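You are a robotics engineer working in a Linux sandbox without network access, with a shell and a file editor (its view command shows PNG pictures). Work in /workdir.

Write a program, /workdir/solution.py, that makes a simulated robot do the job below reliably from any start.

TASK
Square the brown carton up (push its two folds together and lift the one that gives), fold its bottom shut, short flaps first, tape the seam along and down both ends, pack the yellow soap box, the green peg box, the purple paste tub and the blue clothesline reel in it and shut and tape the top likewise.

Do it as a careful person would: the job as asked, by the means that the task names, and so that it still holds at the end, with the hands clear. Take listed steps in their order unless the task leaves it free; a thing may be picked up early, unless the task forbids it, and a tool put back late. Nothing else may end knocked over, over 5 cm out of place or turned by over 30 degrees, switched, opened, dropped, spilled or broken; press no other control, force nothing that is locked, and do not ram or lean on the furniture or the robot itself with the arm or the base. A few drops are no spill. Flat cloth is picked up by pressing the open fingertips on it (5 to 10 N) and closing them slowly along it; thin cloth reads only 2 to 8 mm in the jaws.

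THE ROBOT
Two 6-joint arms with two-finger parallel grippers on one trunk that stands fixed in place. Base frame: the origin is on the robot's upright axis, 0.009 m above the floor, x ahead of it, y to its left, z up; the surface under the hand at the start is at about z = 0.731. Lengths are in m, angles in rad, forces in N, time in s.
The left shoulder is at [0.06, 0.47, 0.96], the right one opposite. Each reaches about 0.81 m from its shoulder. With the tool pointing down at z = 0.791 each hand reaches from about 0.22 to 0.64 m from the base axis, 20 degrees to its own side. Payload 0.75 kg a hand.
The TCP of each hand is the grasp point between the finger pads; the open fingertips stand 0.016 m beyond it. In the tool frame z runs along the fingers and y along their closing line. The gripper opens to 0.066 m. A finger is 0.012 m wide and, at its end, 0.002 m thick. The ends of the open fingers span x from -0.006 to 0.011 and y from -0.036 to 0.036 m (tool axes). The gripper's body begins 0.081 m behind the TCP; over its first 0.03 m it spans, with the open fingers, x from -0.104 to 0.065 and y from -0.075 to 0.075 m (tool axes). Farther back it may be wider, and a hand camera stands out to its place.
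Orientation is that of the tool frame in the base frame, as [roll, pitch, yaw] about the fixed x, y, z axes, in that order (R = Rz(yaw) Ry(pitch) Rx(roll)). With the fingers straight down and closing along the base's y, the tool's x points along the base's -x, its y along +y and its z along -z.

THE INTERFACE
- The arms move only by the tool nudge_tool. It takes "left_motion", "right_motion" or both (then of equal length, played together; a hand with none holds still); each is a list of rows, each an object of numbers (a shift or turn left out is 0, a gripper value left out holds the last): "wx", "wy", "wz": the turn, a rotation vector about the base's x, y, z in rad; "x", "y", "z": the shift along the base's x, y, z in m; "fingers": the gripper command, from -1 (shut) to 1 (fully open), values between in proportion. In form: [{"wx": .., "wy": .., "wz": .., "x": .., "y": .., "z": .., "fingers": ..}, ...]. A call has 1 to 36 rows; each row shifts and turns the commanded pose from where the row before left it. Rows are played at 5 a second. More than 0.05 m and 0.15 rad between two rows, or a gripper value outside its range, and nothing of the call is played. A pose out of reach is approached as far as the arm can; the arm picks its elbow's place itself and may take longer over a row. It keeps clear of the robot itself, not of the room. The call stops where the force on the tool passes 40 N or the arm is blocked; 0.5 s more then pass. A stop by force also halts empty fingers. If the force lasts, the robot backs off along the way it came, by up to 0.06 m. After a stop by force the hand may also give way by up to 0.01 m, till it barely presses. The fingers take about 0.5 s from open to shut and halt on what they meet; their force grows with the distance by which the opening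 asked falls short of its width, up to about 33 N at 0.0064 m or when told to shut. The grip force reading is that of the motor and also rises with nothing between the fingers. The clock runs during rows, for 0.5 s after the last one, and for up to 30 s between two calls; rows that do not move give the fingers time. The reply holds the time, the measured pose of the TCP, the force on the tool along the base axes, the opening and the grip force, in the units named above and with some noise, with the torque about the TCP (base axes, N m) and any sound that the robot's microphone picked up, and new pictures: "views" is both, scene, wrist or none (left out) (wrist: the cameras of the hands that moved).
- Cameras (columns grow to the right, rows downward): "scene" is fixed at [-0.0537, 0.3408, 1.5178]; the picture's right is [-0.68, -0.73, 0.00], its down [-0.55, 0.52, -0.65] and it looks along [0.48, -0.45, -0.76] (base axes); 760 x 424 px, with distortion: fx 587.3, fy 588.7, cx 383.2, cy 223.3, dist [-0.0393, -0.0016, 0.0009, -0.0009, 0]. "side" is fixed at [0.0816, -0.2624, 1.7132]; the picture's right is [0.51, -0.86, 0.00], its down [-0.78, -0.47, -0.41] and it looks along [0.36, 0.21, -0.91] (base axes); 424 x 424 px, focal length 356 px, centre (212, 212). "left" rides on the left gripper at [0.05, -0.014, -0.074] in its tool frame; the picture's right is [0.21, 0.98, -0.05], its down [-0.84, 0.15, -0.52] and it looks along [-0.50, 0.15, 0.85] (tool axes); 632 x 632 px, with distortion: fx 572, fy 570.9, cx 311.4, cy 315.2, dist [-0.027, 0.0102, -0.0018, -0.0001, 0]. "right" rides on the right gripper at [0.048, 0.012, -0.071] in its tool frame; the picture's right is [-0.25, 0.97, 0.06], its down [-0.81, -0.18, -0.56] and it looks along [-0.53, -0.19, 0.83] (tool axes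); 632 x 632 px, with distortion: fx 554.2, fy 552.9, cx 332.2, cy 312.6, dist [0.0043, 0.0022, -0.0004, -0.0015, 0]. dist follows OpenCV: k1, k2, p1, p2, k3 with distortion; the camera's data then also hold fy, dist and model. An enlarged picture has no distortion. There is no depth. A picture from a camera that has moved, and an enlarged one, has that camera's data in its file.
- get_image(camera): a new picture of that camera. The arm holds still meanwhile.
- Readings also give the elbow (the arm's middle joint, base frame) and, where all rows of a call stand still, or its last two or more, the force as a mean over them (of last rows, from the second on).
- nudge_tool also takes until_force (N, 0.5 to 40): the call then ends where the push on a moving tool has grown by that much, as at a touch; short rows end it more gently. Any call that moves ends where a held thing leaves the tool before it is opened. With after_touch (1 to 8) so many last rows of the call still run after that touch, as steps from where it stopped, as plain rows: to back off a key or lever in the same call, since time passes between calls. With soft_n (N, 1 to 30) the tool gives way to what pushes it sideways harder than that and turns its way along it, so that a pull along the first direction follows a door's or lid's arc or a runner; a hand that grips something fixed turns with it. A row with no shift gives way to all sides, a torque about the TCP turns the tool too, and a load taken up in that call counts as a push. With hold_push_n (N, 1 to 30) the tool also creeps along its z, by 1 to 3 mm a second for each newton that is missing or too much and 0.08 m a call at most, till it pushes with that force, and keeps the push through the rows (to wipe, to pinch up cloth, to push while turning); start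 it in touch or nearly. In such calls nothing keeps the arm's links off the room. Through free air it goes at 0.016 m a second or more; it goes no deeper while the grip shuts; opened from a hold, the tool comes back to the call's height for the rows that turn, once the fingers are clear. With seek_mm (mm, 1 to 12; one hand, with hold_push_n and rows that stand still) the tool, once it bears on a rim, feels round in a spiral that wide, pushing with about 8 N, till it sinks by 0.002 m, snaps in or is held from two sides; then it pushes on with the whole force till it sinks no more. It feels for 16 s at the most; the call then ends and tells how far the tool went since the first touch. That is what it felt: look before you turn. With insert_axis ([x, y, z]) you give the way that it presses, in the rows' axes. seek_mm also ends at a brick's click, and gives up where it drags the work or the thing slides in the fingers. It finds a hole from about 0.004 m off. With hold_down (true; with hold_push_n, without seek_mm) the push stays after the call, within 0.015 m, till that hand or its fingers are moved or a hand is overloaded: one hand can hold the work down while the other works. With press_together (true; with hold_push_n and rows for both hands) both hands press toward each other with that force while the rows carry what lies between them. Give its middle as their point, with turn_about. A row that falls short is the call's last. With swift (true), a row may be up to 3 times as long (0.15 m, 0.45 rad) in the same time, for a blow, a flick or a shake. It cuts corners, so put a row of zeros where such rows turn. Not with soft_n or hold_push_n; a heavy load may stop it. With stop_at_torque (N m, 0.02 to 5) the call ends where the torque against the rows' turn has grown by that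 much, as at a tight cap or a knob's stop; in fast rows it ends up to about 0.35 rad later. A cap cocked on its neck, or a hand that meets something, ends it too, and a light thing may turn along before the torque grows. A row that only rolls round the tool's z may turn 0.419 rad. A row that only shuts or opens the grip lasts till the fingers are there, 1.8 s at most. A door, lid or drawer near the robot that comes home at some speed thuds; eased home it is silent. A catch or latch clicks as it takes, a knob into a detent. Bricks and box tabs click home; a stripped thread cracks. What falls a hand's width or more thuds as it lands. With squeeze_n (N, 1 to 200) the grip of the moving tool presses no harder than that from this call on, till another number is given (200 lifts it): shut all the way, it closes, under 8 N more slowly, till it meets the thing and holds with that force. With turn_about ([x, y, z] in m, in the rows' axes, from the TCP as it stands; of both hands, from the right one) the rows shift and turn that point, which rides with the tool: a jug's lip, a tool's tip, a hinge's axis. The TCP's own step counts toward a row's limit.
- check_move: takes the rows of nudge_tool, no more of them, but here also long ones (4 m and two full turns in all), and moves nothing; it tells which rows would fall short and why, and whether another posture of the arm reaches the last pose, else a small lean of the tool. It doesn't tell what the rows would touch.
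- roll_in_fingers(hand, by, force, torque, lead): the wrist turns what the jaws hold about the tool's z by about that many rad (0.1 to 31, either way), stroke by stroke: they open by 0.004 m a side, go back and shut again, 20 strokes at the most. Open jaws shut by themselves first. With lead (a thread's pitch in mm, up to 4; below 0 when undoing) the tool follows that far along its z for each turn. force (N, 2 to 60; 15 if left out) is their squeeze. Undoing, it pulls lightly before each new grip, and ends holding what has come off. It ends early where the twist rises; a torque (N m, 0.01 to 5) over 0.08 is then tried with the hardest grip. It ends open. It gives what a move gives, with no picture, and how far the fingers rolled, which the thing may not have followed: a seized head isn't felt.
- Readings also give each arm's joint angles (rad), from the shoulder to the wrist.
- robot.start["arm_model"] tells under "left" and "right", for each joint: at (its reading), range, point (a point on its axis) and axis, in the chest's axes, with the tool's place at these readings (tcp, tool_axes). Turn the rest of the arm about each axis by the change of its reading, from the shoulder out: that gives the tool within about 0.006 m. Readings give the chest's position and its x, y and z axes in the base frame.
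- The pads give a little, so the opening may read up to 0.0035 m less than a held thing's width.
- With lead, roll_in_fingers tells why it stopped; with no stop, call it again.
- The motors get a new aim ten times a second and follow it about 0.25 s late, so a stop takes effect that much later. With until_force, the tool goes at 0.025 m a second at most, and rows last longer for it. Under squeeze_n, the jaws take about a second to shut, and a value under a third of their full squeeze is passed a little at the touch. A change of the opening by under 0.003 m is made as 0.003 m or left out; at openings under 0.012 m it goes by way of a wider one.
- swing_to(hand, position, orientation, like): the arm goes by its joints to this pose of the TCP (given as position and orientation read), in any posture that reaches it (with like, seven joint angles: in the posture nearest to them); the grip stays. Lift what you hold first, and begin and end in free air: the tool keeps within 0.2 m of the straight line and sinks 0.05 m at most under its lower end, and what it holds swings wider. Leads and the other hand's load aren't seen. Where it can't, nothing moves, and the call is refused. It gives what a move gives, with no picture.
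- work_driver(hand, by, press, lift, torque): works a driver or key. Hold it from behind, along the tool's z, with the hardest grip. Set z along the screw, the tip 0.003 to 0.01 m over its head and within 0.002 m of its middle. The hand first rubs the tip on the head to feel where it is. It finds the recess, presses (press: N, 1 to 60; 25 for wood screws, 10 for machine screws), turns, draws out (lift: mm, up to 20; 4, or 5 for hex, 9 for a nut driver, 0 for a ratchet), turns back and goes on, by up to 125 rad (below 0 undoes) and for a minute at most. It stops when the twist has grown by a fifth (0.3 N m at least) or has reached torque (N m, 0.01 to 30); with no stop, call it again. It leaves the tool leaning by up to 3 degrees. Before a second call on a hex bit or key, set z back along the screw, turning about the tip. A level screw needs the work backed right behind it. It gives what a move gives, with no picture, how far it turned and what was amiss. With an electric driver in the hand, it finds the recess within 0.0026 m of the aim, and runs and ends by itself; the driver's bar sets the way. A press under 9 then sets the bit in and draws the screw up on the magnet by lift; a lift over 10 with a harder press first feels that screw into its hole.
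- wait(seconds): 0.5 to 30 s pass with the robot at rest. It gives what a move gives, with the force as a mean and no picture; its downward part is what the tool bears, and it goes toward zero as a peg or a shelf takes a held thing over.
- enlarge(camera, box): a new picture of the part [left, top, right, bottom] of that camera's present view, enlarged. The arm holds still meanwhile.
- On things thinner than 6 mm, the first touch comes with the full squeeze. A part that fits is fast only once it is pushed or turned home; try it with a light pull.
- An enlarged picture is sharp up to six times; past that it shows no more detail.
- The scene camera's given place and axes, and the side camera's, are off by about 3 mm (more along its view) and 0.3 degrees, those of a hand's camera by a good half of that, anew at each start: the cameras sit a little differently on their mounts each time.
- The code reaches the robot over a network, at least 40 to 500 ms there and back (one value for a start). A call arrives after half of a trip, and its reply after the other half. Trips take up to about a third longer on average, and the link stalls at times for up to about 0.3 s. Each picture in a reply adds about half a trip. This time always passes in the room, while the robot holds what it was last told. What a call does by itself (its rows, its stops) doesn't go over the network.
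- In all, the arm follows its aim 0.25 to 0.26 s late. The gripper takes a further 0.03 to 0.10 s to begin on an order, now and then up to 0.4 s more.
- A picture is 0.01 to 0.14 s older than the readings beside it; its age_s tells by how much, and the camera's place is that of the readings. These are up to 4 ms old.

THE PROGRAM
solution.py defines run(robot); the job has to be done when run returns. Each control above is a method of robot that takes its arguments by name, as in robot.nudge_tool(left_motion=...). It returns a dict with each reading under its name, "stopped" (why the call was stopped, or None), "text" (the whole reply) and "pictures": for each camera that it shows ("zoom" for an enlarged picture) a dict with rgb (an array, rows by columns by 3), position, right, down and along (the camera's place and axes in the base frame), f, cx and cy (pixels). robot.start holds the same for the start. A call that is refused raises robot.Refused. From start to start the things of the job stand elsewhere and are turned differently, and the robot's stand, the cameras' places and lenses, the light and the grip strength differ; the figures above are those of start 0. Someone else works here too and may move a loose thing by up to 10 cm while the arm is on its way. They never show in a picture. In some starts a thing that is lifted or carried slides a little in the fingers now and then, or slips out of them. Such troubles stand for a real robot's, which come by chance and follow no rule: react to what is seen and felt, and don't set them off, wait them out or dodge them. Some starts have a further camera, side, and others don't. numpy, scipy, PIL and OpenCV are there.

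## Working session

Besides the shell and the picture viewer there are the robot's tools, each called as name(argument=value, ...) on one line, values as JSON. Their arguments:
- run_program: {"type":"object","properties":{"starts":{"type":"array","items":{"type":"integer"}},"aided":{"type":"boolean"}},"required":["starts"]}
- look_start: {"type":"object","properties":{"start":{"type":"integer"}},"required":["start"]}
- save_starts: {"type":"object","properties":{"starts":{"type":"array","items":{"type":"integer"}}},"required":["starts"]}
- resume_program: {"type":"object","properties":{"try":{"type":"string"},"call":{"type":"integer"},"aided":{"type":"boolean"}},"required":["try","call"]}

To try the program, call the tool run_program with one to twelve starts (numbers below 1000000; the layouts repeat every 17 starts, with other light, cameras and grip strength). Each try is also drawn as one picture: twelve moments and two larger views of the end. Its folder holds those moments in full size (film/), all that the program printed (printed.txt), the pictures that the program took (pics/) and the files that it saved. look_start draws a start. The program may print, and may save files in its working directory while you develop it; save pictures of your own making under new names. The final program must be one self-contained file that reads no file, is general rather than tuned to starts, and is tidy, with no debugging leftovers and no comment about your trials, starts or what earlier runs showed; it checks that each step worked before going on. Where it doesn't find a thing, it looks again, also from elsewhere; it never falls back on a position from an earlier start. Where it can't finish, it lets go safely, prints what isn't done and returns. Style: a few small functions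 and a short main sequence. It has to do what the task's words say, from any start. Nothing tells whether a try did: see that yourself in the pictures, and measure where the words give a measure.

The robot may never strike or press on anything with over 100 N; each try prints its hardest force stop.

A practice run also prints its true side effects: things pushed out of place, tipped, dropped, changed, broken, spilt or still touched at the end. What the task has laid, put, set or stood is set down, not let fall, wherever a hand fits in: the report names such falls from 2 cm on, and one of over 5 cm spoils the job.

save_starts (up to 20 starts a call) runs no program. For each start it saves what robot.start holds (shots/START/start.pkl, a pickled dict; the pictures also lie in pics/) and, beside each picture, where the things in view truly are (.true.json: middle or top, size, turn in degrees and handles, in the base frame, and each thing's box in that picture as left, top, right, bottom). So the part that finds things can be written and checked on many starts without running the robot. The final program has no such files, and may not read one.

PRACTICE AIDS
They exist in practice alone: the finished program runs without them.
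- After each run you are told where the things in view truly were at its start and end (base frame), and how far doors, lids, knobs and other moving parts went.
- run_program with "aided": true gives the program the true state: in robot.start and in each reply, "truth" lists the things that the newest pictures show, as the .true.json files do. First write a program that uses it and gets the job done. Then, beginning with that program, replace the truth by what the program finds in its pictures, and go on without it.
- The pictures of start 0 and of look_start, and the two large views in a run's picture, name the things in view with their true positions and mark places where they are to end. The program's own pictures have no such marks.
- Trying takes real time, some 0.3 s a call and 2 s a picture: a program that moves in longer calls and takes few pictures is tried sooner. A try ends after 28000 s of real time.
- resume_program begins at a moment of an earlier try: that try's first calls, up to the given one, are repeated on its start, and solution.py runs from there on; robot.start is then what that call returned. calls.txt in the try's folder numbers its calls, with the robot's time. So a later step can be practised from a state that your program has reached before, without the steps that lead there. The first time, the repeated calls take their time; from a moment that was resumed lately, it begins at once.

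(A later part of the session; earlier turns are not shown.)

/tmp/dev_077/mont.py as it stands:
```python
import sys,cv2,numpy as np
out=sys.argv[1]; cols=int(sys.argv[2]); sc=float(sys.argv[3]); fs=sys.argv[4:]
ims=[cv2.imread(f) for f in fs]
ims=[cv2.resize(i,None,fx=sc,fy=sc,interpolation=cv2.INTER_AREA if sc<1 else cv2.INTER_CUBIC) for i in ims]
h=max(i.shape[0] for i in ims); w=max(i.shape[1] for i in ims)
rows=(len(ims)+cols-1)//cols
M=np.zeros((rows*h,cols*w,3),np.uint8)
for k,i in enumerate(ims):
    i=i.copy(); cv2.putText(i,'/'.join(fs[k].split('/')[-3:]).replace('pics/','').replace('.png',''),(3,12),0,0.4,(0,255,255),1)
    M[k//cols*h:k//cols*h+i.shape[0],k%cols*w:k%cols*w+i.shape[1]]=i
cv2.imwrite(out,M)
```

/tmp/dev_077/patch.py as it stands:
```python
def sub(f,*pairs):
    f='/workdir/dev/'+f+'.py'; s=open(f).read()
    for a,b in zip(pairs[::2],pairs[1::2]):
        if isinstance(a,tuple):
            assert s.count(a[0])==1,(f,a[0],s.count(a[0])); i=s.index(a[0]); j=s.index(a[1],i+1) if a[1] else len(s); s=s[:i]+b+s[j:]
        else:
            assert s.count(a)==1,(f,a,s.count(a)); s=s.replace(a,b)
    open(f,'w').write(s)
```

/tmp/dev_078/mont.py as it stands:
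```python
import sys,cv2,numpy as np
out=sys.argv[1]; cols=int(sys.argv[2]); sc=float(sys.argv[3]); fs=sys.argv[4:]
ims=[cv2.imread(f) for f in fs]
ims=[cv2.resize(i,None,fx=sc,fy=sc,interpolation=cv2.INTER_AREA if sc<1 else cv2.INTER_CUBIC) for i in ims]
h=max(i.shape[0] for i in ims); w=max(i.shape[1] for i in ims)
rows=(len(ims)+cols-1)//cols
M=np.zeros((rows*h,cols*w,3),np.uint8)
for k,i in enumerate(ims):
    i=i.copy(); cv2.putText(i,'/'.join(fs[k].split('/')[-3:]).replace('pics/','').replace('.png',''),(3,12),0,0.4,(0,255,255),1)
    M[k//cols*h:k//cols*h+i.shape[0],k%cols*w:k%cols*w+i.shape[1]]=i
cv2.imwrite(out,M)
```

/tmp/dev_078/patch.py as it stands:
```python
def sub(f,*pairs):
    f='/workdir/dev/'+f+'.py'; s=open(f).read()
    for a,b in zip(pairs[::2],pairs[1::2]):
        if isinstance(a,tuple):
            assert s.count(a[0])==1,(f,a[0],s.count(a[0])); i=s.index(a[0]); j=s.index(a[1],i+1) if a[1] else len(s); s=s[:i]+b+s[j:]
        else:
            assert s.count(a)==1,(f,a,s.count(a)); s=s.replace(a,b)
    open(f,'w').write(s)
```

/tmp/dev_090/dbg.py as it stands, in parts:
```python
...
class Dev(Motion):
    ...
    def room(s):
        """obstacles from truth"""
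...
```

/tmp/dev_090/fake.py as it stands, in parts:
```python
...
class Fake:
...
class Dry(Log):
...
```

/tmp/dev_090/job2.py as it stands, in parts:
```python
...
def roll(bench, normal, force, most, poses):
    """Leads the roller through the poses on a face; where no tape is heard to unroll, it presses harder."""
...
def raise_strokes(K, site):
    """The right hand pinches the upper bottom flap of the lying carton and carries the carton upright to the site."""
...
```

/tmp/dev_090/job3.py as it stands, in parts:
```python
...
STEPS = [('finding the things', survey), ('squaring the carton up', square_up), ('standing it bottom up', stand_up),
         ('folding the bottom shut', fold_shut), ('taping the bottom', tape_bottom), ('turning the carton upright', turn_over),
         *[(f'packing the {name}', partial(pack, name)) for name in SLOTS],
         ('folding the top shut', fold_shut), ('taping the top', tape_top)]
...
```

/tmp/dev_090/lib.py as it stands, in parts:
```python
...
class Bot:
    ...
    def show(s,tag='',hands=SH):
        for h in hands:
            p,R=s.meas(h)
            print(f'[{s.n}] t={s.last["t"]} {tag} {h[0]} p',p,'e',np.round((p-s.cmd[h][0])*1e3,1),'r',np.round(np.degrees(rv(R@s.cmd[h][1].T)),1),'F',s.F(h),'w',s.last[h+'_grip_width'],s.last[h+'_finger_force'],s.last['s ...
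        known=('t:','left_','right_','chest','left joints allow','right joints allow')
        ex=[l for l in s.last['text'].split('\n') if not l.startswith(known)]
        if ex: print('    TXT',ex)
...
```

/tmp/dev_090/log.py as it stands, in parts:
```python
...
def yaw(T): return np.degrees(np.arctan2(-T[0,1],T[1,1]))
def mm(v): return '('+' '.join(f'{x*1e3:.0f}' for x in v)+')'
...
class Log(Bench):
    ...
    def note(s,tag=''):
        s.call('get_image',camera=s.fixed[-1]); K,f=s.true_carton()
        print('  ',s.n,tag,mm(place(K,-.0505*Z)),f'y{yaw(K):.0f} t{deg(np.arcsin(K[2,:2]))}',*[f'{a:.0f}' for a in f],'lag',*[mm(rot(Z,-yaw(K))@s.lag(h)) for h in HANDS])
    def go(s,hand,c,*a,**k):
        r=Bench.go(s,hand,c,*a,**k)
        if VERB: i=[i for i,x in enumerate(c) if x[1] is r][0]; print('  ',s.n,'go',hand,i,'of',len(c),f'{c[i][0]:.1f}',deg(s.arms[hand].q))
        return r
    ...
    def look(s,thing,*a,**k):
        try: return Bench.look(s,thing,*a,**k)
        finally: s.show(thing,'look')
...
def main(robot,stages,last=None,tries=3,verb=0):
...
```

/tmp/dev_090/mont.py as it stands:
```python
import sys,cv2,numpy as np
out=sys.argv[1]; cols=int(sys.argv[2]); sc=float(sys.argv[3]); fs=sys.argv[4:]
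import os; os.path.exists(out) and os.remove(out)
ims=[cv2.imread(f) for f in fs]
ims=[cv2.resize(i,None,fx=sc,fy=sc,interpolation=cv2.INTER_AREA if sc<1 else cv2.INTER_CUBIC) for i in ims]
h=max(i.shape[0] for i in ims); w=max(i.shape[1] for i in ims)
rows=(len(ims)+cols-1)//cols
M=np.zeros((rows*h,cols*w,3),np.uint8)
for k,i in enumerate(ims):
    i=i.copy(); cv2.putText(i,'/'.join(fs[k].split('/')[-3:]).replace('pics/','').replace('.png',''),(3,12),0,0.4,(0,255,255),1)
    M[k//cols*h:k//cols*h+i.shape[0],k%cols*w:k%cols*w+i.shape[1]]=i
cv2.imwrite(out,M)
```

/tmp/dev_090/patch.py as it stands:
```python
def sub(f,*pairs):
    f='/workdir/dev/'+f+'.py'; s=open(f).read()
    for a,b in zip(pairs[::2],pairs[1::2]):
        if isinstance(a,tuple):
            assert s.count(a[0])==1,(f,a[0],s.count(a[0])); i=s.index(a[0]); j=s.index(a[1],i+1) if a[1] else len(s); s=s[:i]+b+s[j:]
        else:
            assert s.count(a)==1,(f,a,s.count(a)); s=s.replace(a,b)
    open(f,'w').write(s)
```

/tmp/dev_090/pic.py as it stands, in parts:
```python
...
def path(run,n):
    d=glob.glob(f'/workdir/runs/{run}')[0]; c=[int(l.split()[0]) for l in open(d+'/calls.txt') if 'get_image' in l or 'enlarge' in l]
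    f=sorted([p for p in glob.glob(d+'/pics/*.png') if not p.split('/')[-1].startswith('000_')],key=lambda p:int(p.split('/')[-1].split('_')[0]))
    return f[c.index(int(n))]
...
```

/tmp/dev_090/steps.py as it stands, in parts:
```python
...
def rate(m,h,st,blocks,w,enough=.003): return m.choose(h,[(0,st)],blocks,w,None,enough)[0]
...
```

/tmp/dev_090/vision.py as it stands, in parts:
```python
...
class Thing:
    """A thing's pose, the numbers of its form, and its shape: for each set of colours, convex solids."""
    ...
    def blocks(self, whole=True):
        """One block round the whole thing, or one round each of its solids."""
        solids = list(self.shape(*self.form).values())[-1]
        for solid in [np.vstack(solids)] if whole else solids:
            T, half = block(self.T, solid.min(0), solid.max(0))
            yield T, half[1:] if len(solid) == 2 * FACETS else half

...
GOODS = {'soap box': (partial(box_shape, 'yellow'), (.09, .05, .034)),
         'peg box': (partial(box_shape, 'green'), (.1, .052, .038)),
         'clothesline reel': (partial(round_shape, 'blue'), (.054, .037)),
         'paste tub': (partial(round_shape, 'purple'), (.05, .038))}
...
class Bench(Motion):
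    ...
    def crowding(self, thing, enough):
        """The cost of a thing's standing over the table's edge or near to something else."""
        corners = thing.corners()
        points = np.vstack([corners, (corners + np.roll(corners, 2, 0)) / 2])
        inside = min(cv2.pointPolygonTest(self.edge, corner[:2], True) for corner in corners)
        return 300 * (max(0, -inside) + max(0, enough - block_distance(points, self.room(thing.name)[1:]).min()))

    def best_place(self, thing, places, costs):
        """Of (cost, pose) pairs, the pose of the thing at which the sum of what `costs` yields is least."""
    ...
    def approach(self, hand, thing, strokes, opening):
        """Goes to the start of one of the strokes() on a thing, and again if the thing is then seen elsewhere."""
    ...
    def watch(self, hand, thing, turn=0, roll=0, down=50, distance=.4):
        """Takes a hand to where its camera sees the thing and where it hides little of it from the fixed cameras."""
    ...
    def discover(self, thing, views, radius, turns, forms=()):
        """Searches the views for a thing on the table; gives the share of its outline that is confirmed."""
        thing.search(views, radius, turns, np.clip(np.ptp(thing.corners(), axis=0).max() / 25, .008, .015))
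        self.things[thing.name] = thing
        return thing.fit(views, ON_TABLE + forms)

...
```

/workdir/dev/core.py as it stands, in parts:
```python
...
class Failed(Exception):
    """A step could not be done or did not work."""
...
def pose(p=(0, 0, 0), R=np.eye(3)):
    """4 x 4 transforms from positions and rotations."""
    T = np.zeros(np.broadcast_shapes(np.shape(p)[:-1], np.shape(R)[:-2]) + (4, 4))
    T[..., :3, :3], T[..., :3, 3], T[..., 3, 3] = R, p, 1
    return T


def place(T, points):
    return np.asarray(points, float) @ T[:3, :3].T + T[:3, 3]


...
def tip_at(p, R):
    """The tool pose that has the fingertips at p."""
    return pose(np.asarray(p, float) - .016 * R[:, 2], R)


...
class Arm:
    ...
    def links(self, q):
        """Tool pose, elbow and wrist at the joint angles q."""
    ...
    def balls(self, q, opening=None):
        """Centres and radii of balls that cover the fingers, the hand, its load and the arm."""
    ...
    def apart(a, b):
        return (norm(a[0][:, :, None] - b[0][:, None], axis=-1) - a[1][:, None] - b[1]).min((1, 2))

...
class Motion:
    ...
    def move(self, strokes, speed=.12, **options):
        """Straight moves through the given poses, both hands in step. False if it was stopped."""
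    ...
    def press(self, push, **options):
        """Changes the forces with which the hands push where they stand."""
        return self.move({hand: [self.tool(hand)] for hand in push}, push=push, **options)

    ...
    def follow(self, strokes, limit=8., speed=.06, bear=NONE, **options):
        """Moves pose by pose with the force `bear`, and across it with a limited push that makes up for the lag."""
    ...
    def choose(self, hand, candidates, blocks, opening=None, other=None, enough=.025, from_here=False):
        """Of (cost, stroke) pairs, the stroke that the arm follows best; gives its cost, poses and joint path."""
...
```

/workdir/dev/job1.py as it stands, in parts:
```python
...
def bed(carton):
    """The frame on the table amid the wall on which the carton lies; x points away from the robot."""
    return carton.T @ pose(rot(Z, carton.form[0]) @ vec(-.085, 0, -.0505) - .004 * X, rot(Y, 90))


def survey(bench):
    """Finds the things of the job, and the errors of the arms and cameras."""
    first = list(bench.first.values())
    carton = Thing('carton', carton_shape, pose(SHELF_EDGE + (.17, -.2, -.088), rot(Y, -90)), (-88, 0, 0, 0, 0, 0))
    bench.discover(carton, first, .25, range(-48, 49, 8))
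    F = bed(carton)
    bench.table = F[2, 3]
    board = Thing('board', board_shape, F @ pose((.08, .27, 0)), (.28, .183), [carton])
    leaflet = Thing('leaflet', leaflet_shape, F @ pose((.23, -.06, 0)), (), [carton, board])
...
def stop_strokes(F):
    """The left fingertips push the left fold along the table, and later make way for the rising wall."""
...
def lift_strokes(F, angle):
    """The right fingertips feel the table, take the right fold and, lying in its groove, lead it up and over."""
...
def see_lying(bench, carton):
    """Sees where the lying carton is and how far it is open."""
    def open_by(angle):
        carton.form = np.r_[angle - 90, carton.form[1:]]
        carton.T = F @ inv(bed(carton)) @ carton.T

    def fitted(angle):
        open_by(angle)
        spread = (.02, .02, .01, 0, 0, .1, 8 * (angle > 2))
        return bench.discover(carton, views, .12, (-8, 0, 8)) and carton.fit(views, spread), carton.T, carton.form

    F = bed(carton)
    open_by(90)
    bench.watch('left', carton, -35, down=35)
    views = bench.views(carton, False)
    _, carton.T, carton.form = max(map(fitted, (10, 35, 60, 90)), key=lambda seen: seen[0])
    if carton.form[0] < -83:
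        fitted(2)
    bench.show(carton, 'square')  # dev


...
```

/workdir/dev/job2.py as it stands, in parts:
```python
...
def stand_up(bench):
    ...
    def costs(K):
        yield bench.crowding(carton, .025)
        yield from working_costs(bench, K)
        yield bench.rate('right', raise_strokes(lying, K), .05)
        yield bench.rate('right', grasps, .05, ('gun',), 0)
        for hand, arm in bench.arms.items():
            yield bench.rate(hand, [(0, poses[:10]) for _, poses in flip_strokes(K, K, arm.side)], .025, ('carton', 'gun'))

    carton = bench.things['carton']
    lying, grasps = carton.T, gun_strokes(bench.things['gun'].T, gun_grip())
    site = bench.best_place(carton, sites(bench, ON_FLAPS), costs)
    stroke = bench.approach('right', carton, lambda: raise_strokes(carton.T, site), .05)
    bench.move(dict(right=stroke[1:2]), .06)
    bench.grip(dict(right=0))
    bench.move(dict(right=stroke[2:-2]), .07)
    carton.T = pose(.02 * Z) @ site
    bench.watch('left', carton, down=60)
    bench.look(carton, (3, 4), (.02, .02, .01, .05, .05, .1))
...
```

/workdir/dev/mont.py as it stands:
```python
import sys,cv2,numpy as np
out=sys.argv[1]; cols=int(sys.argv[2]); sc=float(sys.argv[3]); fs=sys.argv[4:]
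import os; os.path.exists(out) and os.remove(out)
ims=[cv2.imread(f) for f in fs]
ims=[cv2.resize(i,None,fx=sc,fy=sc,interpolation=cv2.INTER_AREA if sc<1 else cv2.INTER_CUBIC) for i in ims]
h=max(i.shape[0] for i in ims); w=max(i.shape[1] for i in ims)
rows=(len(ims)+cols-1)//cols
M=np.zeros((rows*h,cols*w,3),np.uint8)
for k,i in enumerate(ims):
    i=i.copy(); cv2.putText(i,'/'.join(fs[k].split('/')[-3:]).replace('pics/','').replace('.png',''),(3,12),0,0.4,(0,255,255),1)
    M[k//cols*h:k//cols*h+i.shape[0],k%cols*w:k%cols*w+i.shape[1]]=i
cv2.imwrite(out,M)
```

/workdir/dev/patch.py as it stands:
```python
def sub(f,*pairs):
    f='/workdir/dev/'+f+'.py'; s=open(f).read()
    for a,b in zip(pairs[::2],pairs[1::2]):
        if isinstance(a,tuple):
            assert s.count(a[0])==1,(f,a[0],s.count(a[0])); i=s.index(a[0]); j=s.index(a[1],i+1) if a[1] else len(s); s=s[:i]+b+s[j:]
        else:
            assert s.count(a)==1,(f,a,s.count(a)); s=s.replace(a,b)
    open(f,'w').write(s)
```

```bash
cd /workdir && cat dev/pic.py && ls runs/091_start28/pics | sed -n 28,48p | tr '\n' ' ' && ls runs/091_start30/pics | sed -n 28,48p | tr '\n' ' '; dev/l 091_start28 132 230 | grep -v -E "^car|==|8N| carton q"; dev/l 091_start30 117 260 | grep -E "16N| 40 |felt" | cut -c1-90
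```

```text
"""pic.py out cols scale RUN:call ... : montage of the pictures taken at calls"""
import sys,glob,subprocess
def path(run,n):
    d=glob.glob(f'/workdir/runs/{run}')[0]; c=[int(l.split()[0]) for l in open(d+'/calls.txt') if 'get_image' in l or 'enlarge' in l]
    f=sorted([p for p in glob.glob(d+'/pics/*.png') if not p.split('/')[-1].startswith('000_')],key=lambda p:int(p.split('/')[-1].split('_')[0]))
    return f[c.index(int(n))]
if __name__=='__main__':
    subprocess.run(['python3','/workdir/dev/mont.py',*sys.argv[1:4],*[path(a.split(':')[0],n) for a in sys.argv[4:] for n in a.split(':')[1].split(',')]])
030_right.png 033_right.json 033_right.png 036_right.json 036_right.png 038_right.json 038_right.png 041_right.json 041_right.png 043_right.json 043_right.png 044_zoom.json 044_zoom.png 045_zoom.json 045_zoom.png 048_scene.json 048_scene.png 049_side.json 049_side.png 050_left.json 050_left.png 031_right.png 033_right.json 033_right.png 036_right.json 036_right.png 038_right.json 038_right.png 041_right.json 041_right.png 043_right.json 043_right.png 044_zoom.json 044_zoom.png 045_zoom.json 045_zoom.png 048_scene.json 048_scene.png 049_side.json 049_side.png 050_left.json 050_left.png 136 16N (398 -330 752) y-13 t(90 0) -83 0 0 0 nan lag (45 42 -9) (6 -22 -2)
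138 40 11 (398 -330 752) y-13 t(90 0) -83 0 0 0 nan lag (32 36 -13) (11 -17 5)
142 90 (398 -330 752) y-13 t(90 0) -83 0 0 0 nan lag (-1 -2 1) (11 -1 14)
150 go left 18 of 24 1.5 (-68 14 105 6 25 4)
156 go left 84 of 96 2.9 (-54 54 61 -28 32 -27)
157 go right 0 of 72 0.0 (-33 18 128 36 52 -48)
felt [-17.614] [7.457] 5.1 0.1    167 pushed (398 -330 752) y-13 t(90 0) -83 0 0 0 nan lag (9 6 0) (6 -1 3)
172 16N (400 -323 754) y-13 t(90 0) -81 0 0 0 nan lag (41 37 0) (5 -22 -3)
174 40 4 (400 -323 754) y-13 t(90 0) -81 0 0 0 nan lag (33 35 -7) (12 -19 5)
178 90 (400 -323 754) y-13 t(90 0) -81 0 0 0 nan lag (-1 -1 1) (11 -3 14)
186 go left 18 of 24 1.5 (-68 13 105 6 26 4)
192 go left 84 of 96 2.9 (-54 54 62 -30 32 -24)
193 go right 0 of 72 0.0 (-33 19 129 38 50 -49)
felt [-36.93] [0.541] [199] stopped in row 5 (left hand): the force on the tool passed its limit at 40 N (the readings are from after the stop)
0.0    202 pushed (400 -323 754) y-13 t(90 0) -81 0 0 0 nan lag (4 20 -31) (0 0 0)
207 16N (401 -321 755) y-13 t(90 0) -81 0 0 0 nan lag (60 89 -48) (6 -21 -2)
209 40 6 (401 -321 755) y-13 t(90 0) -81 0 0 0 nan lag (48 86 -59) (12 -17 6)
213 90 (401 -321 755) y-13 t(90 0) -81 0 0 0 nan lag (13 49 -55) (11 -2 16)
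221 go left 16 of 25 1.5 (-66 23 73 0 63 10)
!! 225 the carton does not stay square ['square_up:158']
FAILED 227 squaring the carton up
felt [-6.63] [5.665] 4.5 0.3 [143] stopped in row 3 (left hand): the force on the tool pas
149 16N (340 -174 767) y7 t(85 -5) -88 0 0 0 nan lag (21 18 -5) (9 -16 3)
151 40 12 (336 -157 798) y8 t(76 -14) -88 0 0 0 nan lag (20 18 -7) (8 -4 9)
felt [0.] [0.] 2.6 0.6 0.3 [188] stopped in row 5 (left hand): the force on the tool passe
194 16N (347 -142 750) y8 t(90 0) -88 0 0 0 nan lag (17 18 -7) (10 -23 3)
196 40 5 (347 -142 750) y8 t(90 0) -88 0 0 0 nan lag (16 18 -7) (15 -18 11)
felt [-6.305] [5.02] 2.4 2.3 1.5 0.2 [234] stopped in row 2 (left hand): the force on the 
240 16N (343 -134 768) y8 t(84 -6) -88 0 0 0 nan lag (17 19 -3) (8 -17 2)
242 40 18 (342 -120 800) y8 t(76 -14) -88 0 0 0 nan lag (15 18 -6) (7 1 10)
```

```bash
cd /workdir && grep -n -E "get_image|enlarge" runs/091_start28/calls.txt | sed -n '32,38p' | cut -c1-70; python3 dev/pic.py /tmp/m.jpg 3 1 091_start28:67,72,202 091_start30:68,73,75
```

```text
57:57 104.9 s enlarge
58:58 105.4 s enlarge
59:59 105.9 s get_image
67:67 117.3 s get_image
69:69 119.8 s get_image
72:72 124.4 s get_image
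74:74 127.3 s get_image
```

View /tmp/m.jpg

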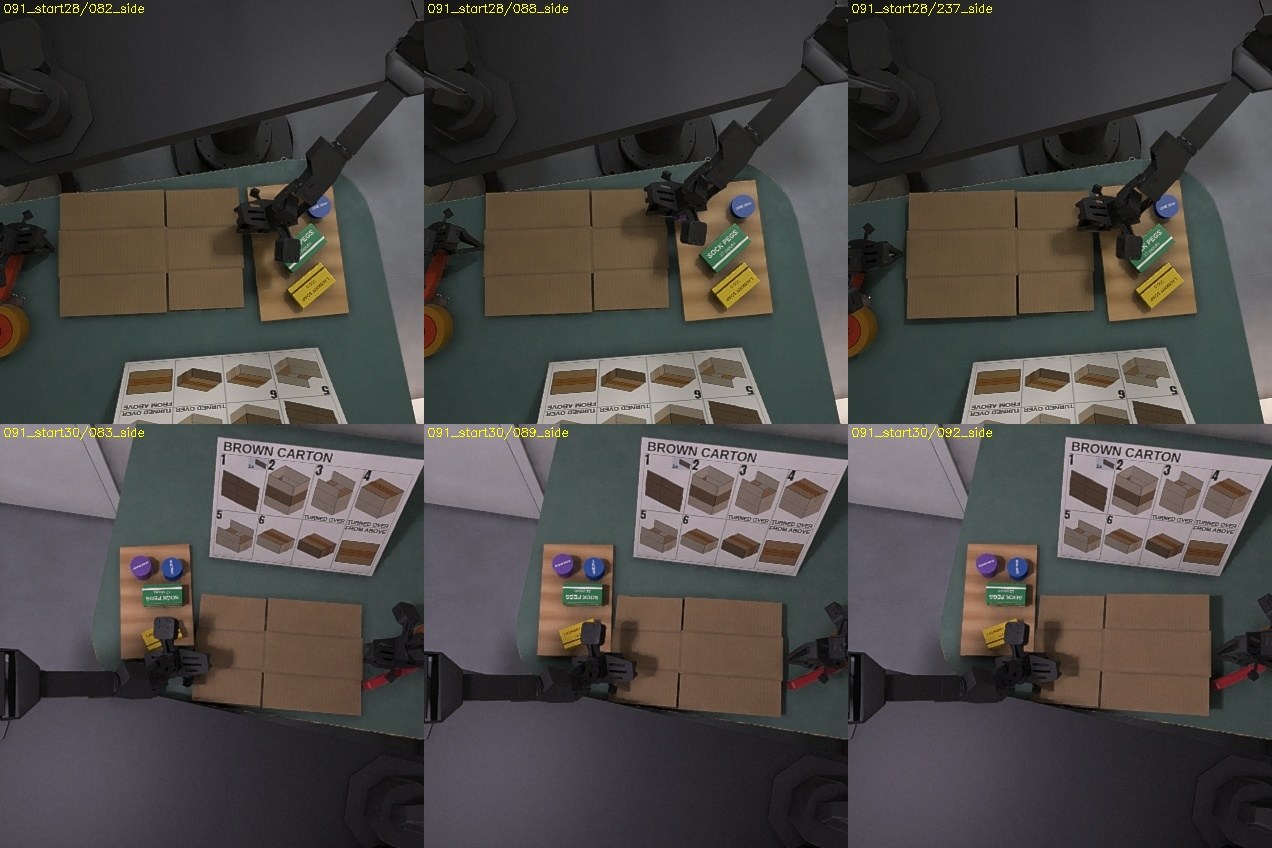

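```bash
cd /workdir/dev && grep == ../runs/091_start{26,28,29,30}/log.txt && cat > e1.py <<'E'
from log import *
import log
from job3 import *
def exp(b):
    log.DUMP=0
    c=b.things['carton']
    for w,down,f,d in ((0,90,6,(-.03,0,0)),(.06,90,6,(.03,0,0)),(.06,90,12,(0,-.02,0)),(.06,65,8,(-.03,0,0)),(0,65,8,(.03,0,0))):
        F=bed(c)
        S=b.go('right',[(0,[F@tip_at(vec(0,-.09,z)+s*vec(*d),aim(a,down,0)) for z,s in((.05,0),(.011,0),(.011,.5),(.011,1),(.05,1))]) for a in (60,90)],w,enough=.003)
        b.follow(dict(right=S[1:2]),2,.03); b.press(dict(right=-f*Z)); b.note(f'{w} {down} {f}')
        b.follow(dict(right=S[2:4]),12,.03,-f*Z); b.note(mm(d))
        b.move(dict(right=S[4:]),.05,push=dict(right=NONE)); b.look(c)
E
cat > ../solution.py <<'E'
import sys; sys.path.insert(0,'/workdir/dev')
from log import main
import job3,e1
def run(robot): main(robot,[job3.STEPS[0],('exp',e1.exp)],None,1,0)
E
```

```text
../runs/091_start26/log.txt:== 52 done: finding the things
../runs/091_start26/log.txt:== 122 done: squaring the carton up
../runs/091_start28/log.txt:== 52 done: finding the things
../runs/091_start29/log.txt:== 50 done: finding the things
../runs/091_start29/log.txt:== 87 done: squaring the carton up
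../runs/091_start30/log.txt:== 52 done: finding the things
```

resume_program(try="091_start28", call=52, aided=true)

```text
start 28: the program ran to its end; ended at 164 s after 62 calls; force stops 1, the hardest at 44 N; side effects: none; picture: runs/092_start28/film.png
truly, at the start (base frame, m): brown carton middle [0.413, -0.245, 0.739], turned -103.0 degrees; yellow soap box middle [0.559, -0.01, 0.767], turned -66.0 degrees; brown carton inside top [0.369, -0.235, 0.826], turned -103.0 degrees; green peg box middle [0.476, -0.008, 0.769], turned 117.0 degrees; purple paste tub middle [0.393, -0.045, 0.769], turned 87.0 degrees; blue clothesline reel middle [0.398, 0.056, 0.767], turned 97.0 degrees; brown carton back wall middle [0.375, -0.411, 0.749], turned to 178.0 degrees (shut 90.0, open 0.0); brown carton back top flap middle [0.467, -0.431, 0.749], turned to 0.0 degrees (shut 90.0, open 0.0); brown carton back bottom flap middle [0.284, -0.39, 0.749], turned to 0.0 degrees (shut 90.0, open 0.0); brown carton front top flap middle [0.504, -0.265, 0.739], turned to 0.0 degrees (shut 90.0, open 0.0); brown carton left wall middle [0.42, -0.211, 0.746], turned to 2.0 degrees (shut 90.0, open 0.0); brown carton left top flap middle [0.508, -0.23, 0.746], turned to 0.0 degrees (shut 90.0, open 0.0); brown carton front bottom flap middle [0.321, -0.224, 0.739], turned to 0.0 degrees (shut 90.0, open 0.0); brown carton left bottom flap middle [0.333, -0.191, 0.746], turned to 0.0 degrees (shut 90.0, open 0.0); goods board middle [0.476, -0.012, 0.744], turned 80.0 degrees; red tape gun middle [0.442, -0.666, 0.766], turned -35.0 degrees
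truly, at the end (base frame, m): brown carton middle [0.381, -0.255, 0.739], turned -107.0 degrees; yellow soap box middle [0.559, -0.01, 0.767], turned -66.0 degrees; brown carton inside top [0.338, -0.242, 0.826], turned -107.0 degrees; green peg box middle [0.476, -0.008, 0.769], turned 117.0 degrees; purple paste tub middle [0.393, -0.045, 0.769], turned 87.0 degrees; blue clothesline reel middle [0.398, 0.056, 0.767], turned 97.0 degrees; brown carton back wall middle [0.331, -0.417, 0.749], turned to 178.0 degrees (shut 90.0, open 0.0); brown carton back top flap middle [0.42, -0.445, 0.749], turned to 0.0 degrees (shut 90.0, open 0.0); brown carton front top flap middle [0.47, -0.283, 0.739], turned to 0.0 degrees (shut 90.0, open 0.0); brown carton left wall middle [0.391, -0.222, 0.746], turned to 2.0 degrees (shut 90.0, open 0.0); brown carton back bottom flap middle [0.241, -0.39, 0.749], turned to 0.0 degrees (shut 90.0, open 0.0); brown carton left top flap middle [0.477, -0.248, 0.746], turned to 0.0 degrees (shut 90.0, open 0.0); brown carton front bottom flap middle [0.291, -0.227, 0.739], turned to 0.0 degrees (shut 90.0, open 0.0); brown carton left bottom flap middle [0.305, -0.195, 0.746], turned to 0.0 degrees (shut 90.0, open 0.0); goods board middle [0.476, -0.012, 0.744], turned 80.0 degrees; red tape gun middle [0.442, -0.666, 0.766], turned -35.0 degrees
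truly, parts that move: brown carton back wall turns from 90 (shut) to 0 (open) degrees: 178 at the start, 178 to 178 on the way, 178 at the end; brown carton back top flap turns from 90 (shut) to 0 (open) degrees: 0 at the start, 0 to 0 on the way, 0 at the end; brown carton back bottom flap turns from 90 (shut) to 0 (open) degrees: 0 at the start, 0 to 0 on the way, 0 at the end; brown carton front top flap turns from 90 (shut) to 0 (open) degrees: 0 at the start, 0 to 0 on the way, 0 at the end; brown carton left wall turns from 90 (shut) to 0 (open) degrees: 2 at the start, 2 to 2 on the way, 2 at the end; brown carton left top flap turns from 90 (shut) to 0 (open) degrees: 0 at the start, 0 to 0 on the way, 0 at the end; brown carton front bottom flap turns from 90 (shut) to 0 (open) degrees: 0 at the start, 0 to 0 on the way, 0 at the end; brown carton left bottom flap turns from 90 (shut) to 0 (open) degrees: 0 at the start, 0 to 0 on the way, 0 at the end
```

```bash
cd /workdir && dev/l 092
```

```text
57 0 90 6 (394 -328 745) y-13 t(90 0) -88 0 0 0 nan lag (-1 -2 -3) (1 -1 -4)
60 (-30 0 0) (371 -323 745) y-13 t(90 0) -88 0 0 0 nan lag (0 -2 -3) (-5 0 -4)
65 carton q0.97 (314 -311)-14 err (-3 0 -2) r(0 0 0) -88/-88 0/0 0/0 0/0 0/nan
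70 0.06 90 6 (366 -323 745) y-14 t(90 0) -88 0 0 0 nan lag (0 -2 -3) (-1 -1 -4)
73 (30 0 0) (391 -325 745) y-13 t(90 0) -88 0 0 0 nan lag (0 -2 -3) (4 -4 -4)
78 carton q0.99 (341 -318)-13 err (-4 0 -2) r(0 0 0) -88/-88 0/0 0/0 0/0 0/nan
82 0.06 90 12 (394 -329 745) y-13 t(90 0) -88 0 0 0 nan lag (0 -2 -3) (0 2 -3)
85 (0 -20 0) (390 -338 745) y-13 t(90 0) -88 0 0 0 nan lag (-1 -2 -3) (1 -8 -3)
90 carton q0.99 (332 -336)-14 err (-3 0 -2) r(0 0 0) -88/-88 0/0 0/0 0/0 0/nan
94 0.06 65 8 (386 -348 745) y-15 t(90 0) -88 0 0 0 nan lag (0 -2 -3) (-2 1 -8)
97 (-30 0 0) (368 -342 745) y-16 t(90 0) -88 0 0 0 nan lag (0 -2 -3) (-11 -1 -9)
102 carton q0.97 (300 -323)-17 err (-3 0 -1) r(0 0 0) -88/-88 0/0 0/0 0/0 0/nan
107 0 65 8 (354 -336 745) y-17 t(90 0) -88 0 0 0 nan lag (0 -2 -3) (-1 -4 -7)
[108] stopped in row 3 (right hand): the force on the tool passed its limit at 44 N (the readings are from after the stop)
109 (30 0 0) (356 -336 745) y-17 t(90 0) -88 0 0 0 nan lag (0 -3 -3) (0 0 0)
114 carton q0.91 (304 -321)-17 err (-3 0 -1) r(0 0 0) -88/-88 0/0 0/0 0/0 0/nan
== 114 done: exp
```

```bash
cd /workdir/dev && cat > p.py <<'E'
from patch import sub
sub('vision','''        """The obstacles: the table, the wall, the robot's shelf and all things but the named and the held ones."""''',
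'''        """The obstacles: the table, the wall, the robot's shelf and the things, but for the named and the held ones."""''',
"        return blocks + self.walls\n","        return blocks['table' in but:] + self.walls\n",
"self.room(thing.name)[1:]","self.room(thing.name, 'table')")
sub('job1',".0063 + (down - 60)",".0053 + (down - 60)",
('def open_walls','    def squeeze'),'''def make_room(bench, carton):
    """Slides the flat carton under a fingertip to where both hands get at its folds."""
    def costs(_):
        yield bench.crowding(carton, .003)
        yield bench.rate('left', stop_strokes(bed(carton)), 0, ('carton', 'table'), .015)
        yield bench.rate('right', lift_strokes(bed(carton), 2), 0, ('carton', 'table'), .012)

    def strokes():
        middle = place(bed(carton), (0, -.085, .011))
        return [(abs(down - 90) / 10, [tip_at(middle + way, aim(azimuth, down)) for way in (.05 * Z, NONE, shift / 2, shift, shift + .05 * Z)])
                for azimuth, down in product((0, 45, 90), (90, 75))]

    shifts = [vec(x, y, 0) for x, y in product(np.arange(-.09, .1, .03), np.arange(-.06, .07, .02))]
    places = [(10 * norm(shift) + .5 * (norm(shift) > .01), pose(shift) @ carton.T) for shift in shifts]
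    shift = bench.best_place(carton, places, costs)[:3, 3] - carton.T[:3, 3]
    if norm(shift) > .01:
        stroke = bench.approach('right', carton, strokes, 0)
        bench.follow(dict(right=stroke[1:4]), 8, .03, -6 * Z)
        bench.move(dict(right=stroke[4:]), .05, push=dict(right=NONE))
        carton.T = pose(shift) @ carton.T
        bench.look(carton)


def open_walls(bench, carton, higher):
    """Pushes the folds together, lifts the right one and holds the walls beyond square till they will stay square."""
''',
('    def apart():','    for _ in range(3):'),'',
"0, ('carton', 'board'), .003)","0, ('carton', 'table'), .012)",
"carton.form[0] + 90), 0, enough=.003)","carton.form[0] + 90), 0, ('carton', 'table'), .012)",
"    flat = apart()\n","",
("    bench.note(f'40 {","    bench.move(dict(left=stop[4:5], right=lift[9:11])"),"    bench.note('40')  # dev\n",
"    return False\n","",
"    bench.note('8N')  # dev\n","",
('def square_up',None),'''def square_up(bench):
    carton = bench.things['carton']
    for higher in (0, -.002, .002):
        if carton.form[0] < -83:
            make_room(bench, carton)
        open_walls(bench, carton, higher)
        see_lying(bench, carton)
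        if abs(carton.form[0]) < 12:
            return
    raise Failed('the carton does not stay square')
''')
E
python3 p.py; cat > t20.py <<'E'
from fake import *
from job3 import *
import log,time
for n in map(int,sys.argv[1:]):
    b=Dry(Fake(n)); c=b.things['carton']; T=c.T; t=time.time(); print(n,end=''); make_room(b,c); print('    shift',mm(c.T[:2,3]-T[:2,3]),round(time.time()-t))
E
(python3 t20.py 0 1 2 3 4 5 6 7 8 > /tmp/a.txt &  python3 t20.py 9 10 11 12 13 14 15 16 > /tmp/b.txt; wait); cat /tmp/a.txt /tmp/b.txt | paste - -
```

```text
0   place carton [ 251. -221.] 2 1.6 [0.  0.7 0.9]	    shift (0 0) 3
1   place carton [ 430. -130.] -4 2.7 [0.  1.2 0.6]	    shift (30 20) 3
2   place carton [ 380. -243.] 2 2.3 [0.  1.4 1. ]	    shift (0 0) 4
3   place carton [ 357. -207.] -2 1.1 [0.  1.1 0.1]	    shift (0 0) 1
4   place carton [ 443. -196.] 41 4.6 [0.  2.7 1.9]	    shift (0 0) 10
5   place carton [ 376. -168.] -2 1.8 [0.  1.1 0.7]	    shift (0 0) 3
6   place carton [357. -77.] -4 0.4 [0.  0.3 0.1]	    shift (0 0) 0
7   place carton [ 412. -256.] 11 2.6 [0.  1.6 1.1]	    shift (0 0) 3
8   place carton [ 317. -141.] 7 2.6 [0.  1.6 1. ]	    shift (0 0) 7
9   place carton [ 311. -239.] -16 4.6 [0.  3.  1.6]	    shift (0 0) 6
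10   place carton [ 325. -258.] 2 3.0 [0.  1.1 1. ]	    shift (0 -40) 7
11   place carton [ 345. -316.] -13 12.3 [ 0.  11.2  1.1]	    shift (0 0) 8
12   place carton [ 263. -330.] 2 5.5 [0.  3.4 1.2]	    shift (0 40) 11
13   place carton [ 324. -218.] 8 3.7 [0.  1.4 1.3]	    shift (30 -40) 10
14   place carton [ 396. -186.] 14 2.4 [0.  1.4 1. ]	    shift (0 0) 4
15   place carton [ 320. -225.] -3 2.0 [0.  1.2 0.1]	    shift (0 20) 2
16   place carton [ 302. -206.] 10 3.3 [0.  1.6 1.1]	    shift (0 20) 8
```

```bash
cd /workdir/dev && cat > p.py <<'E'
from patch import sub
sub('vision',"def crowding(self, thing, enough):","def crowding(self, thing, enough, overhang=0):",
"np.vstack([corners, (corners + np.roll(corners, 2, 0)) / 2])","np.vstack([corners + s / 4 * (np.roll(corners, n, 0) - corners) for s, n in product(range(4), (1, 2))])",
"max(0, -inside)","max(0, -inside - overhang)")
sub('job1',"bench.crowding(carton, .003)","bench.crowding(carton, .003, .06)")
E
python3 p.py; (python3 t20.py 11 13 > /tmp/a.txt &  python3 t20.py 9 12 1 > /tmp/b.txt; wait); cat /tmp/a.txt /tmp/b.txt | paste - -; ./stub 3 1 1
```

```text
11   place carton [ 285. -316.] -13 7.0 [0.  5.3 0.6]	    shift (-60 0) 11
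13   place carton [ 324. -218.] 8 4.6 [0.9 1.4 1.3]	    shift (30 -40) 17
9   place carton [ 311. -239.] -16 4.6 [0.  3.  1.6]	    shift (0 0) 12
12   place carton [ 233. -330.] 2 4.6 [0.  2.4 1.2]	    shift (-30 40) 11
1   place carton [ 370. -150.] -4 2.0 [0.  1.1 0.1]	    shift (-30 0) 3
```

```bash
cd /workdir/dev && cat > p.py <<'E'
from patch import sub
sub('job1','''def survey(bench):''','''def lying(carton, angle):
    """The pose and form of the lying carton if its walls are opened by the angle."""
    opened = Thing(carton.name, carton_shape, carton.T, np.r_[angle - 90, carton.form[1:]])
    return bed(carton) @ inv(bed(opened)) @ carton.T, opened.form


def survey(bench):''',
"        yield bench.crowding(carton, .003, .06)\n",
"        yield max(bench.crowding(Thing('carton', carton_shape, *lying(carton, angle)), .012, .06) for angle in (2, 12, 30, 130))\n",
("    def open_by(angle):","    bench.show(carton, 'square')"),'''    def fitted(angle):
        carton.T, carton.form = guesses[angle]
        spread = (.02, .02, .01, 0, 0, .1, 8 * (angle > 2))
        return bench.discover(carton, views, .12, (-8, 0, 8)) and carton.fit(views, spread), carton.T, carton.form

    guesses = {angle: lying(carton, angle) for angle in (2, 10, 35, 60, 90)}
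    carton.T, carton.form = guesses[90]
    bench.watch('left', carton, -35, down=35)
    views = bench.views(carton, False)
    _, carton.T, carton.form = max(map(fitted, guesses), key=lambda seen: seen[0])
    if carton.form[0] < -83:
        fitted(2)
''')
sub('job2',"lying, grasps = carton.T","start, grasps = carton.T","raise_strokes(lying, K)","raise_strokes(start, K)")
E
python3 p.py; (python3 t20.py 11 13 0 10 > /tmp/a.txt &  python3 t20.py 9 12 1 15 > /tmp/b.txt; wait); cat /tmp/a.txt /tmp/b.txt | paste - -; ./stub 3 1 1
```

```text
11   place carton [ 315. -316.] -13 11.6 [1.1 8.2 1.5]	    shift (-30 0) 11
13   place carton [ 324. -178.] 8 8.4 [1.4 5.2 1. ]	    shift (30 0) 7
0   place carton [ 281. -221.] 2 2.6 [0.2 0.5 1.1]	    shift (30 0) 2
10   place carton [ 325. -258.] 2 3.0 [0.  1.1 1. ]	    shift (0 -40) 5
9   place carton [ 341. -239.] -16 5.7 [0.  3.9 1. ]	    shift (30 0) 4
12   place carton [ 293. -330.] 2 6.0 [0. 4. 1.]	    shift (30 40) 6
1   place carton [ 370. -150.] -4 2.0 [0.  1.1 0.1]	    shift (-30 0) 2
15   place carton [ 290. -245.] -3 2.0 [0.  1.1 0.1]	    shift (-30 0) 1
```

```bash
cd /workdir/dev && cat > t21.py <<'E'
from fake import *
from job3 import *
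n=int(sys.argv[1]); b=Dry(Fake(n)); c=b.things['carton']; T=c.T
ys=np.arange(-.04,.021,.01); print(n,'y',ys)
for x in eval(sys.argv[2]):
    o=[]
    for y in ys:
        c.T=pose((x,y,0))@T; F=bed(c)
        o.append('%.1f/%.1f/%.1f'%(max(b.crowding(Thing('carton', carton_shape, *lying(c,a)), .012, .06) for a in (2, 12, 30, 130)),b.rate('left', stop_strokes(F), 0, ('carton', 'table'), .015),b.rate('right', lift_strokes(F, 2), 0, ('carton', 'table'), .012)))
    print(f'{x:.3f}',*o)
c.T=T; print(place(inv(bed(c))@b.things['gun'].T,[(-.06,0,0),(0,0,0),(.125,.025,0)]))
E
(python3 t21.py 11 "np.arange(-.105,0,.015)" > /tmp/a.txt &  python3 t21.py 13 "np.arange(0,.11,.015)" > /tmp/b.txt; wait); cat /tmp/a.txt /tmp/b.txt
```

```text
11 y [-0.04 -0.03 -0.02 -0.01  0.    0.01  0.02]
-0.105 24.4/3.6/1.0 24.3/3.7/1.3 24.3/3.7/1.4 24.5/3.0/1.4 25.0/3.1/1.0 25.6/4.2/1.0 26.3/4.6/1.0
-0.090 19.9/3.9/1.7 19.8/3.2/1.7 19.8/3.4/1.7 20.0/4.0/1.7 20.6/4.2/1.7 21.2/4.7/1.6 21.9/4.8/1.0
-0.075 13.1/5.5/0.5 13.0/4.3/0.5 12.9/3.6/0.7 13.2/4.0/0.1 13.8/5.0/0.1 14.5/5.7/0.1 15.1/6.5/0.1
-0.060 7.8/7.1/0.6 7.8/6.5/0.8 7.8/5.9/0.8 7.8/4.9/0.6 7.8/5.3/0.6 7.9/5.9/0.3 8.5/6.7/0.1
-0.045 5.2/9.2/1.5 5.2/8.1/1.8 5.2/7.5/1.4 5.2/6.3/1.0 5.2/6.4/1.0 5.2/7.0/0.6 5.2/7.2/0.6
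-0.030 1.1/10.8/1.7 1.1/9.3/2.0 1.1/9.2/1.5 1.1/8.1/1.5 1.1/8.2/1.5 1.1/8.1/1.0 3.8/7.7/0.6
-0.015 0.0/13.8/3.7 0.0/12.4/3.5 0.0/11.0/3.0 0.0/9.9/2.1 0.0/8.9/1.4 1.9/9.0/0.6 4.7/9.2/0.5
[[-0.025 -0.363  0.029]
 [ 0.03  -0.385  0.029]
 [ 0.156 -0.409  0.029]]
13 y [-0.04 -0.03 -0.02 -0.01  0.    0.01  0.02]
0.000 6.3/1.6/2.0 5.4/2.6/1.9 4.6/4.2/1.9 4.2/4.8/1.9 4.2/5.7/1.5 4.8/5.6/0.9 6.6/5.7/0.6
0.015 5.8/1.5/1.9 6.3/2.1/1.9 5.2/3.8/1.4 3.5/4.8/1.0 1.3/5.3/1.0 4.2/6.0/0.9 5.8/6.0/0.6
0.030 5.0/1.4/1.3 5.4/1.7/1.0 5.4/3.2/1.0 3.1/4.6/1.0 1.4/5.2/1.0 4.4/5.4/1.0 5.3/6.6/0.6
0.045 6.3/1.3/1.1 5.3/1.3/1.0 5.1/2.6/1.0 3.3/4.2/1.0 1.5/4.7/1.0 3.9/5.4/1.0 5.3/5.3/0.6
0.060 5.3/1.3/1.4 6.3/1.3/1.0 5.6/1.9/1.0 4.4/3.6/1.0 2.9/4.3/1.0 2.9/5.0/1.0 5.0/5.3/0.8
0.075 5.4/1.3/1.6 5.1/1.4/1.0 6.3/1.5/1.0 4.9/3.0/1.0 2.6/4.5/1.0 2.5/5.6/1.0 4.7/5.8/0.8
0.090 6.3/1.5/1.3 5.7/1.5/1.0 4.9/1.5/1.0 3.6/2.6/1.0 2.7/4.4/1.0 3.0/5.6/0.9 4.7/5.7/0.6
0.105 5.0/1.4/1.1 5.3/1.4/1.0 5.5/1.4/1.0 6.4/2.0/1.0 6.6/3.8/0.9 6.9/5.4/0.6 7.2/5.7/0.6
[[-0.065 -0.303  0.029]
 [-0.038 -0.356  0.029]
 [ 0.041 -0.456  0.029]]
```

```bash
cd /workdir/dev && cat > p.py <<'E'
from patch import sub
sub('job1',("    def strokes():\n        middle","def open_walls"),'''    def strokes(spot):
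        start, end = place(bed(carton), spot), place(goal, spot)
        way = (start + .05 * Z, *np.linspace(start, end, 4), end + .05 * Z)
        return [((90 - down) / 10, [tip_at(p, aim(azimuth, down)) for p in way]) for azimuth, down in product((0, 45, 90), (90, 75, 60))]

    F = bed(carton)
    places = [(10 * np.hypot(x, y) + abs(turn) / 20 + bool(x or y or turn), pose((x, y, 0)) @ F @ pose(R=rot(Z, turn)) @ inv(F) @ carton.T)
              for x, y, turn in product(np.arange(-3, 4) * .03, np.arange(-3, 4) * .02, (0, -9, 9, -18, 18))]
    goal = bench.best_place(carton, places, costs) @ inv(carton.T) @ F
    for _ in range(4):
        off, spot = max((norm(place(goal - bed(carton), (0, y, .011))), (0, y, .011)) for y in (.04, -.21))
        if off < .009:
            return
        stroke = bench.approach('right', carton, partial(strokes, spot), 0)
        bench.follow(dict(right=stroke[1:-1]), 8, .03, -6 * Z)
        bench.move(dict(right=stroke[-1:]), .05, push=dict(right=NONE))
        bench.discover(carton, bench.views(carton, False), .09, range(-24, 25, 6))
        bench.look(carton)


''',"product((0, -.035), (70","product((0, -.035, -.055), (70")
E
python3 p.py; cat > t20.py <<'E'
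from fake import *
from job3 import *
import log,time
Dry.approach=lambda *a: 1/0
for n in map(int,sys.argv[1:]):
    b=Dry(Fake(n)); c=b.things['carton']; T=c.T; t=time.time(); print(n,end='')
    with suppress(ZeroDivisionError): make_room(b,c)
    print('    was',mm(T[:2,3]),round(yaw(T)),round(time.time()-t))
E
(python3 t20.py 11 13 0 10 4 7 > /tmp/a.txt &  python3 t20.py 9 12 1 15 16 8 2 > /tmp/b.txt; wait); cat /tmp/a.txt /tmp/b.txt | paste - -
```

```text
11   place carton [ 357. -346.] -4 9.3 [0.  6.6 1.1]	    was (345 -316) -13 39
13   place carton [ 298. -182.] -10 8.7 [3.5 1.4 1.6]	    was (294 -178) 8 29
0   place carton [ 281. -221.] 2 3.1 [0.2 0.5 1.1]	    was (251 -221) 2 5
10   place carton [ 370. -264.] 11 3.3 [0.  1.2 0.1]	    was (325 -218) 2 13
4   place carton [ 427. -198.] 32 3.9 [0.  1.4 1.1]	    was (443 -196) 41 26
7   place carton [ 412. -256.] 11 2.6 [0.  1.6 1.1]	    was (412 -256) 11 12
9   place carton [ 335. -258.] 2 4.6 [0.1 1.6 1. ]	    was (311 -239) -16 10
12   place carton [ 293. -330.] 2 6.5 [0. 4. 1.]	    was (263 -370) 2 9
1   place carton [ 370. -150.] -4 2.5 [0.  1.1 0.1]	    was (400 -150) -4 6
15   place carton [ 290. -245.] -3 2.5 [0.  1.1 0.1]	    was (320 -245) -3 5
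16   place carton [ 288. -220.] 1 3.4 [0.  1.3 0.6]	    was (302 -226) 10 16
8   place carton [ 317. -141.] 7 2.6 [0.  1.6 1. ]	    was (317 -141) 7 13
2   place carton [ 350. -243.] 2 2.2 [0.  0.3 0.6]	    was (380 -243) 2 11
```

```bash
cd /workdir/dev && cat > t21.py <<'E'
from fake import *
from job3 import *
import job1
n=int(sys.argv[1]); b=Dry(Fake(n)); c=b.things['carton']; T=c.T; F0=bed(c); a=b.arms['left']
opts=list(product((0,-.035,-.055),(70,62,54,46),(15,30,42,54),(-90,90),(.01,)))
job1.product=lambda *x: opts if len(x)==5 else product(*x)
for x,y,t in eval(sys.argv[2]):
    c.T=pose((x,y,0))@F0@pose(R=rot(Z,t))@inv(F0)@T; F=bed(c); S=stop_strokes(F)
    k,s,p=b.choose('left',S,b.room('carton','table'),0,None,.015); i=[i for i,q in enumerate(S) if q[1] is s][0]
    g={name[:4]:round(1e3*gap(a.balls(p,0),list(th.blocks())).min()) for name,th in b.things.items() if name in('board',*GOODS)}
    print(n,x,y,t,'crowd %.1f'%max(b.crowding(Thing('carton', carton_shape, *lying(c,w)), .012, .06) for w in (2, 12, 30, 130)),f'{k:.1f}',opts[i],'reach %.3f'%norm(a.links(p)[2]-a.shoulder,axis=1).max(),{k:v for k,v in g.items() if v<25},'all',round(1e3*gap(a.balls(p,0),b.room('carton')).min()))
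E
(python3 t21.py 11 "[(0,0,0),(0,-.02,0),(0,-.04,0),(0,-.02,9),(-.03,-.03,9),(-.03,-.04,18),(-.05,-.04,22),(-.03,-.06,27),(0,-.02,-9)]" > /tmp/a.txt &  python3 t21.py 13 "[(0,0,0),(.03,0,0),(.03,-.01,0),(.03,-.02,0),(.03,-.01,9),(.06,-.02,9),(.06,-.04,18),(.09,-.04,27),(.03,-.02,-9)]" > /tmp/b.txt; wait); cat /tmp/a.txt /tmp/b.txt
```

```text
11 0 0 0 crowd 0.1 9.3 (-0.055, 70, 54, 90, 0.01) reach 0.553 {'boar': -3, 'past': 4} all -23
11 0 -0.02 0 crowd 0.0 10.6 (-0.055, 54, 15, -90, 0.01) reach 0.574 {'boar': 4, 'peg ': 24, 'past': -11} all -11
11 0 -0.04 0 crowd 0.0 12.7 (-0.055, 54, 42, 90, 0.01) reach 0.562 {'boar': -4, 'past': 4} all -4
11 0 -0.02 9 crowd 0.0 6.8 (-0.055, 62, 42, -90, 0.01) reach 0.572 {'boar': 14} all 6
11 -0.03 -0.03 9 crowd 0.0 6.0 (-0.055, 54, 15, -90, 0.01) reach 0.562 {'boar': 20, 'past': 24} all 3
11 -0.03 -0.04 18 crowd 5.3 6.1 (-0.035, 46, 30, -90, 0.01) reach 0.564 {'boar': 19} all 4
11 -0.05 -0.04 22 crowd 14.7 5.6 (0, 46, 30, -90, 0.01) reach 0.570 {'boar': 19} all 4
13 0 0 0 crowd 4.2 5.9 (0, 70, 30, -90, 0.01) reach 0.431 {'boar': -7, 'soap': 3} all -7
13 0.03 0 0 crowd 1.4 5.6 (0, 70, 42, -90, 0.01) reach 0.445 {'boar': -4, 'soap': -4} all -4
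13 0.03 -0.01 0 crowd 3.1 5.0 (0, 70, 42, -90, 0.01) reach 0.455 {'boar': -1, 'soap': 1} all -1
13 0.03 -0.02 0 crowd 5.4 3.9 (0, 70, 42, -90, 0.01) reach 0.464 {'boar': 6, 'soap': 7} all 4
13 0.03 -0.01 9 crowd 6.3 4.3 (0, 70, 30, -90, 0.01) reach 0.464 {'boar': 1, 'soap': 16} all 1
13 0.06 -0.02 9 crowd 5.4 2.6 (-0.035, 70, 30, -90, 0.01) reach 0.482 {'boar': 14} all 5
13 0.06 -0.04 18 crowd 7.7 1.7 (0, 70, 15, -90, 0.01) reach 0.507 {'soap': 20} all 4
13 0.09 -0.04 27 crowd 8.1 1.1 (0, 70, 15, -90, 0.01) reach 0.531 {} all 4
13 0.03 -0.02 -9 crowd 3.4 5.9 (-0.035, 70, 42, -90, 0.01) reach 0.437 {'boar': 1, 'soap': 0} all 0Traceback (most recent call last):
  File "/workdir/dev/t21.py", line 9, in <module>
    k,s,p=b.choose('left',S,b.room('carton','table'),0,None,.015); i=[i for i,q in enumerate(S) if q[1] is s][0]
                                                                     ~~~~~~~~~~~~~~~~~~~~~~~~~~~~~~~~~~~~~~~~^^^
IndexError: list index out of range
```

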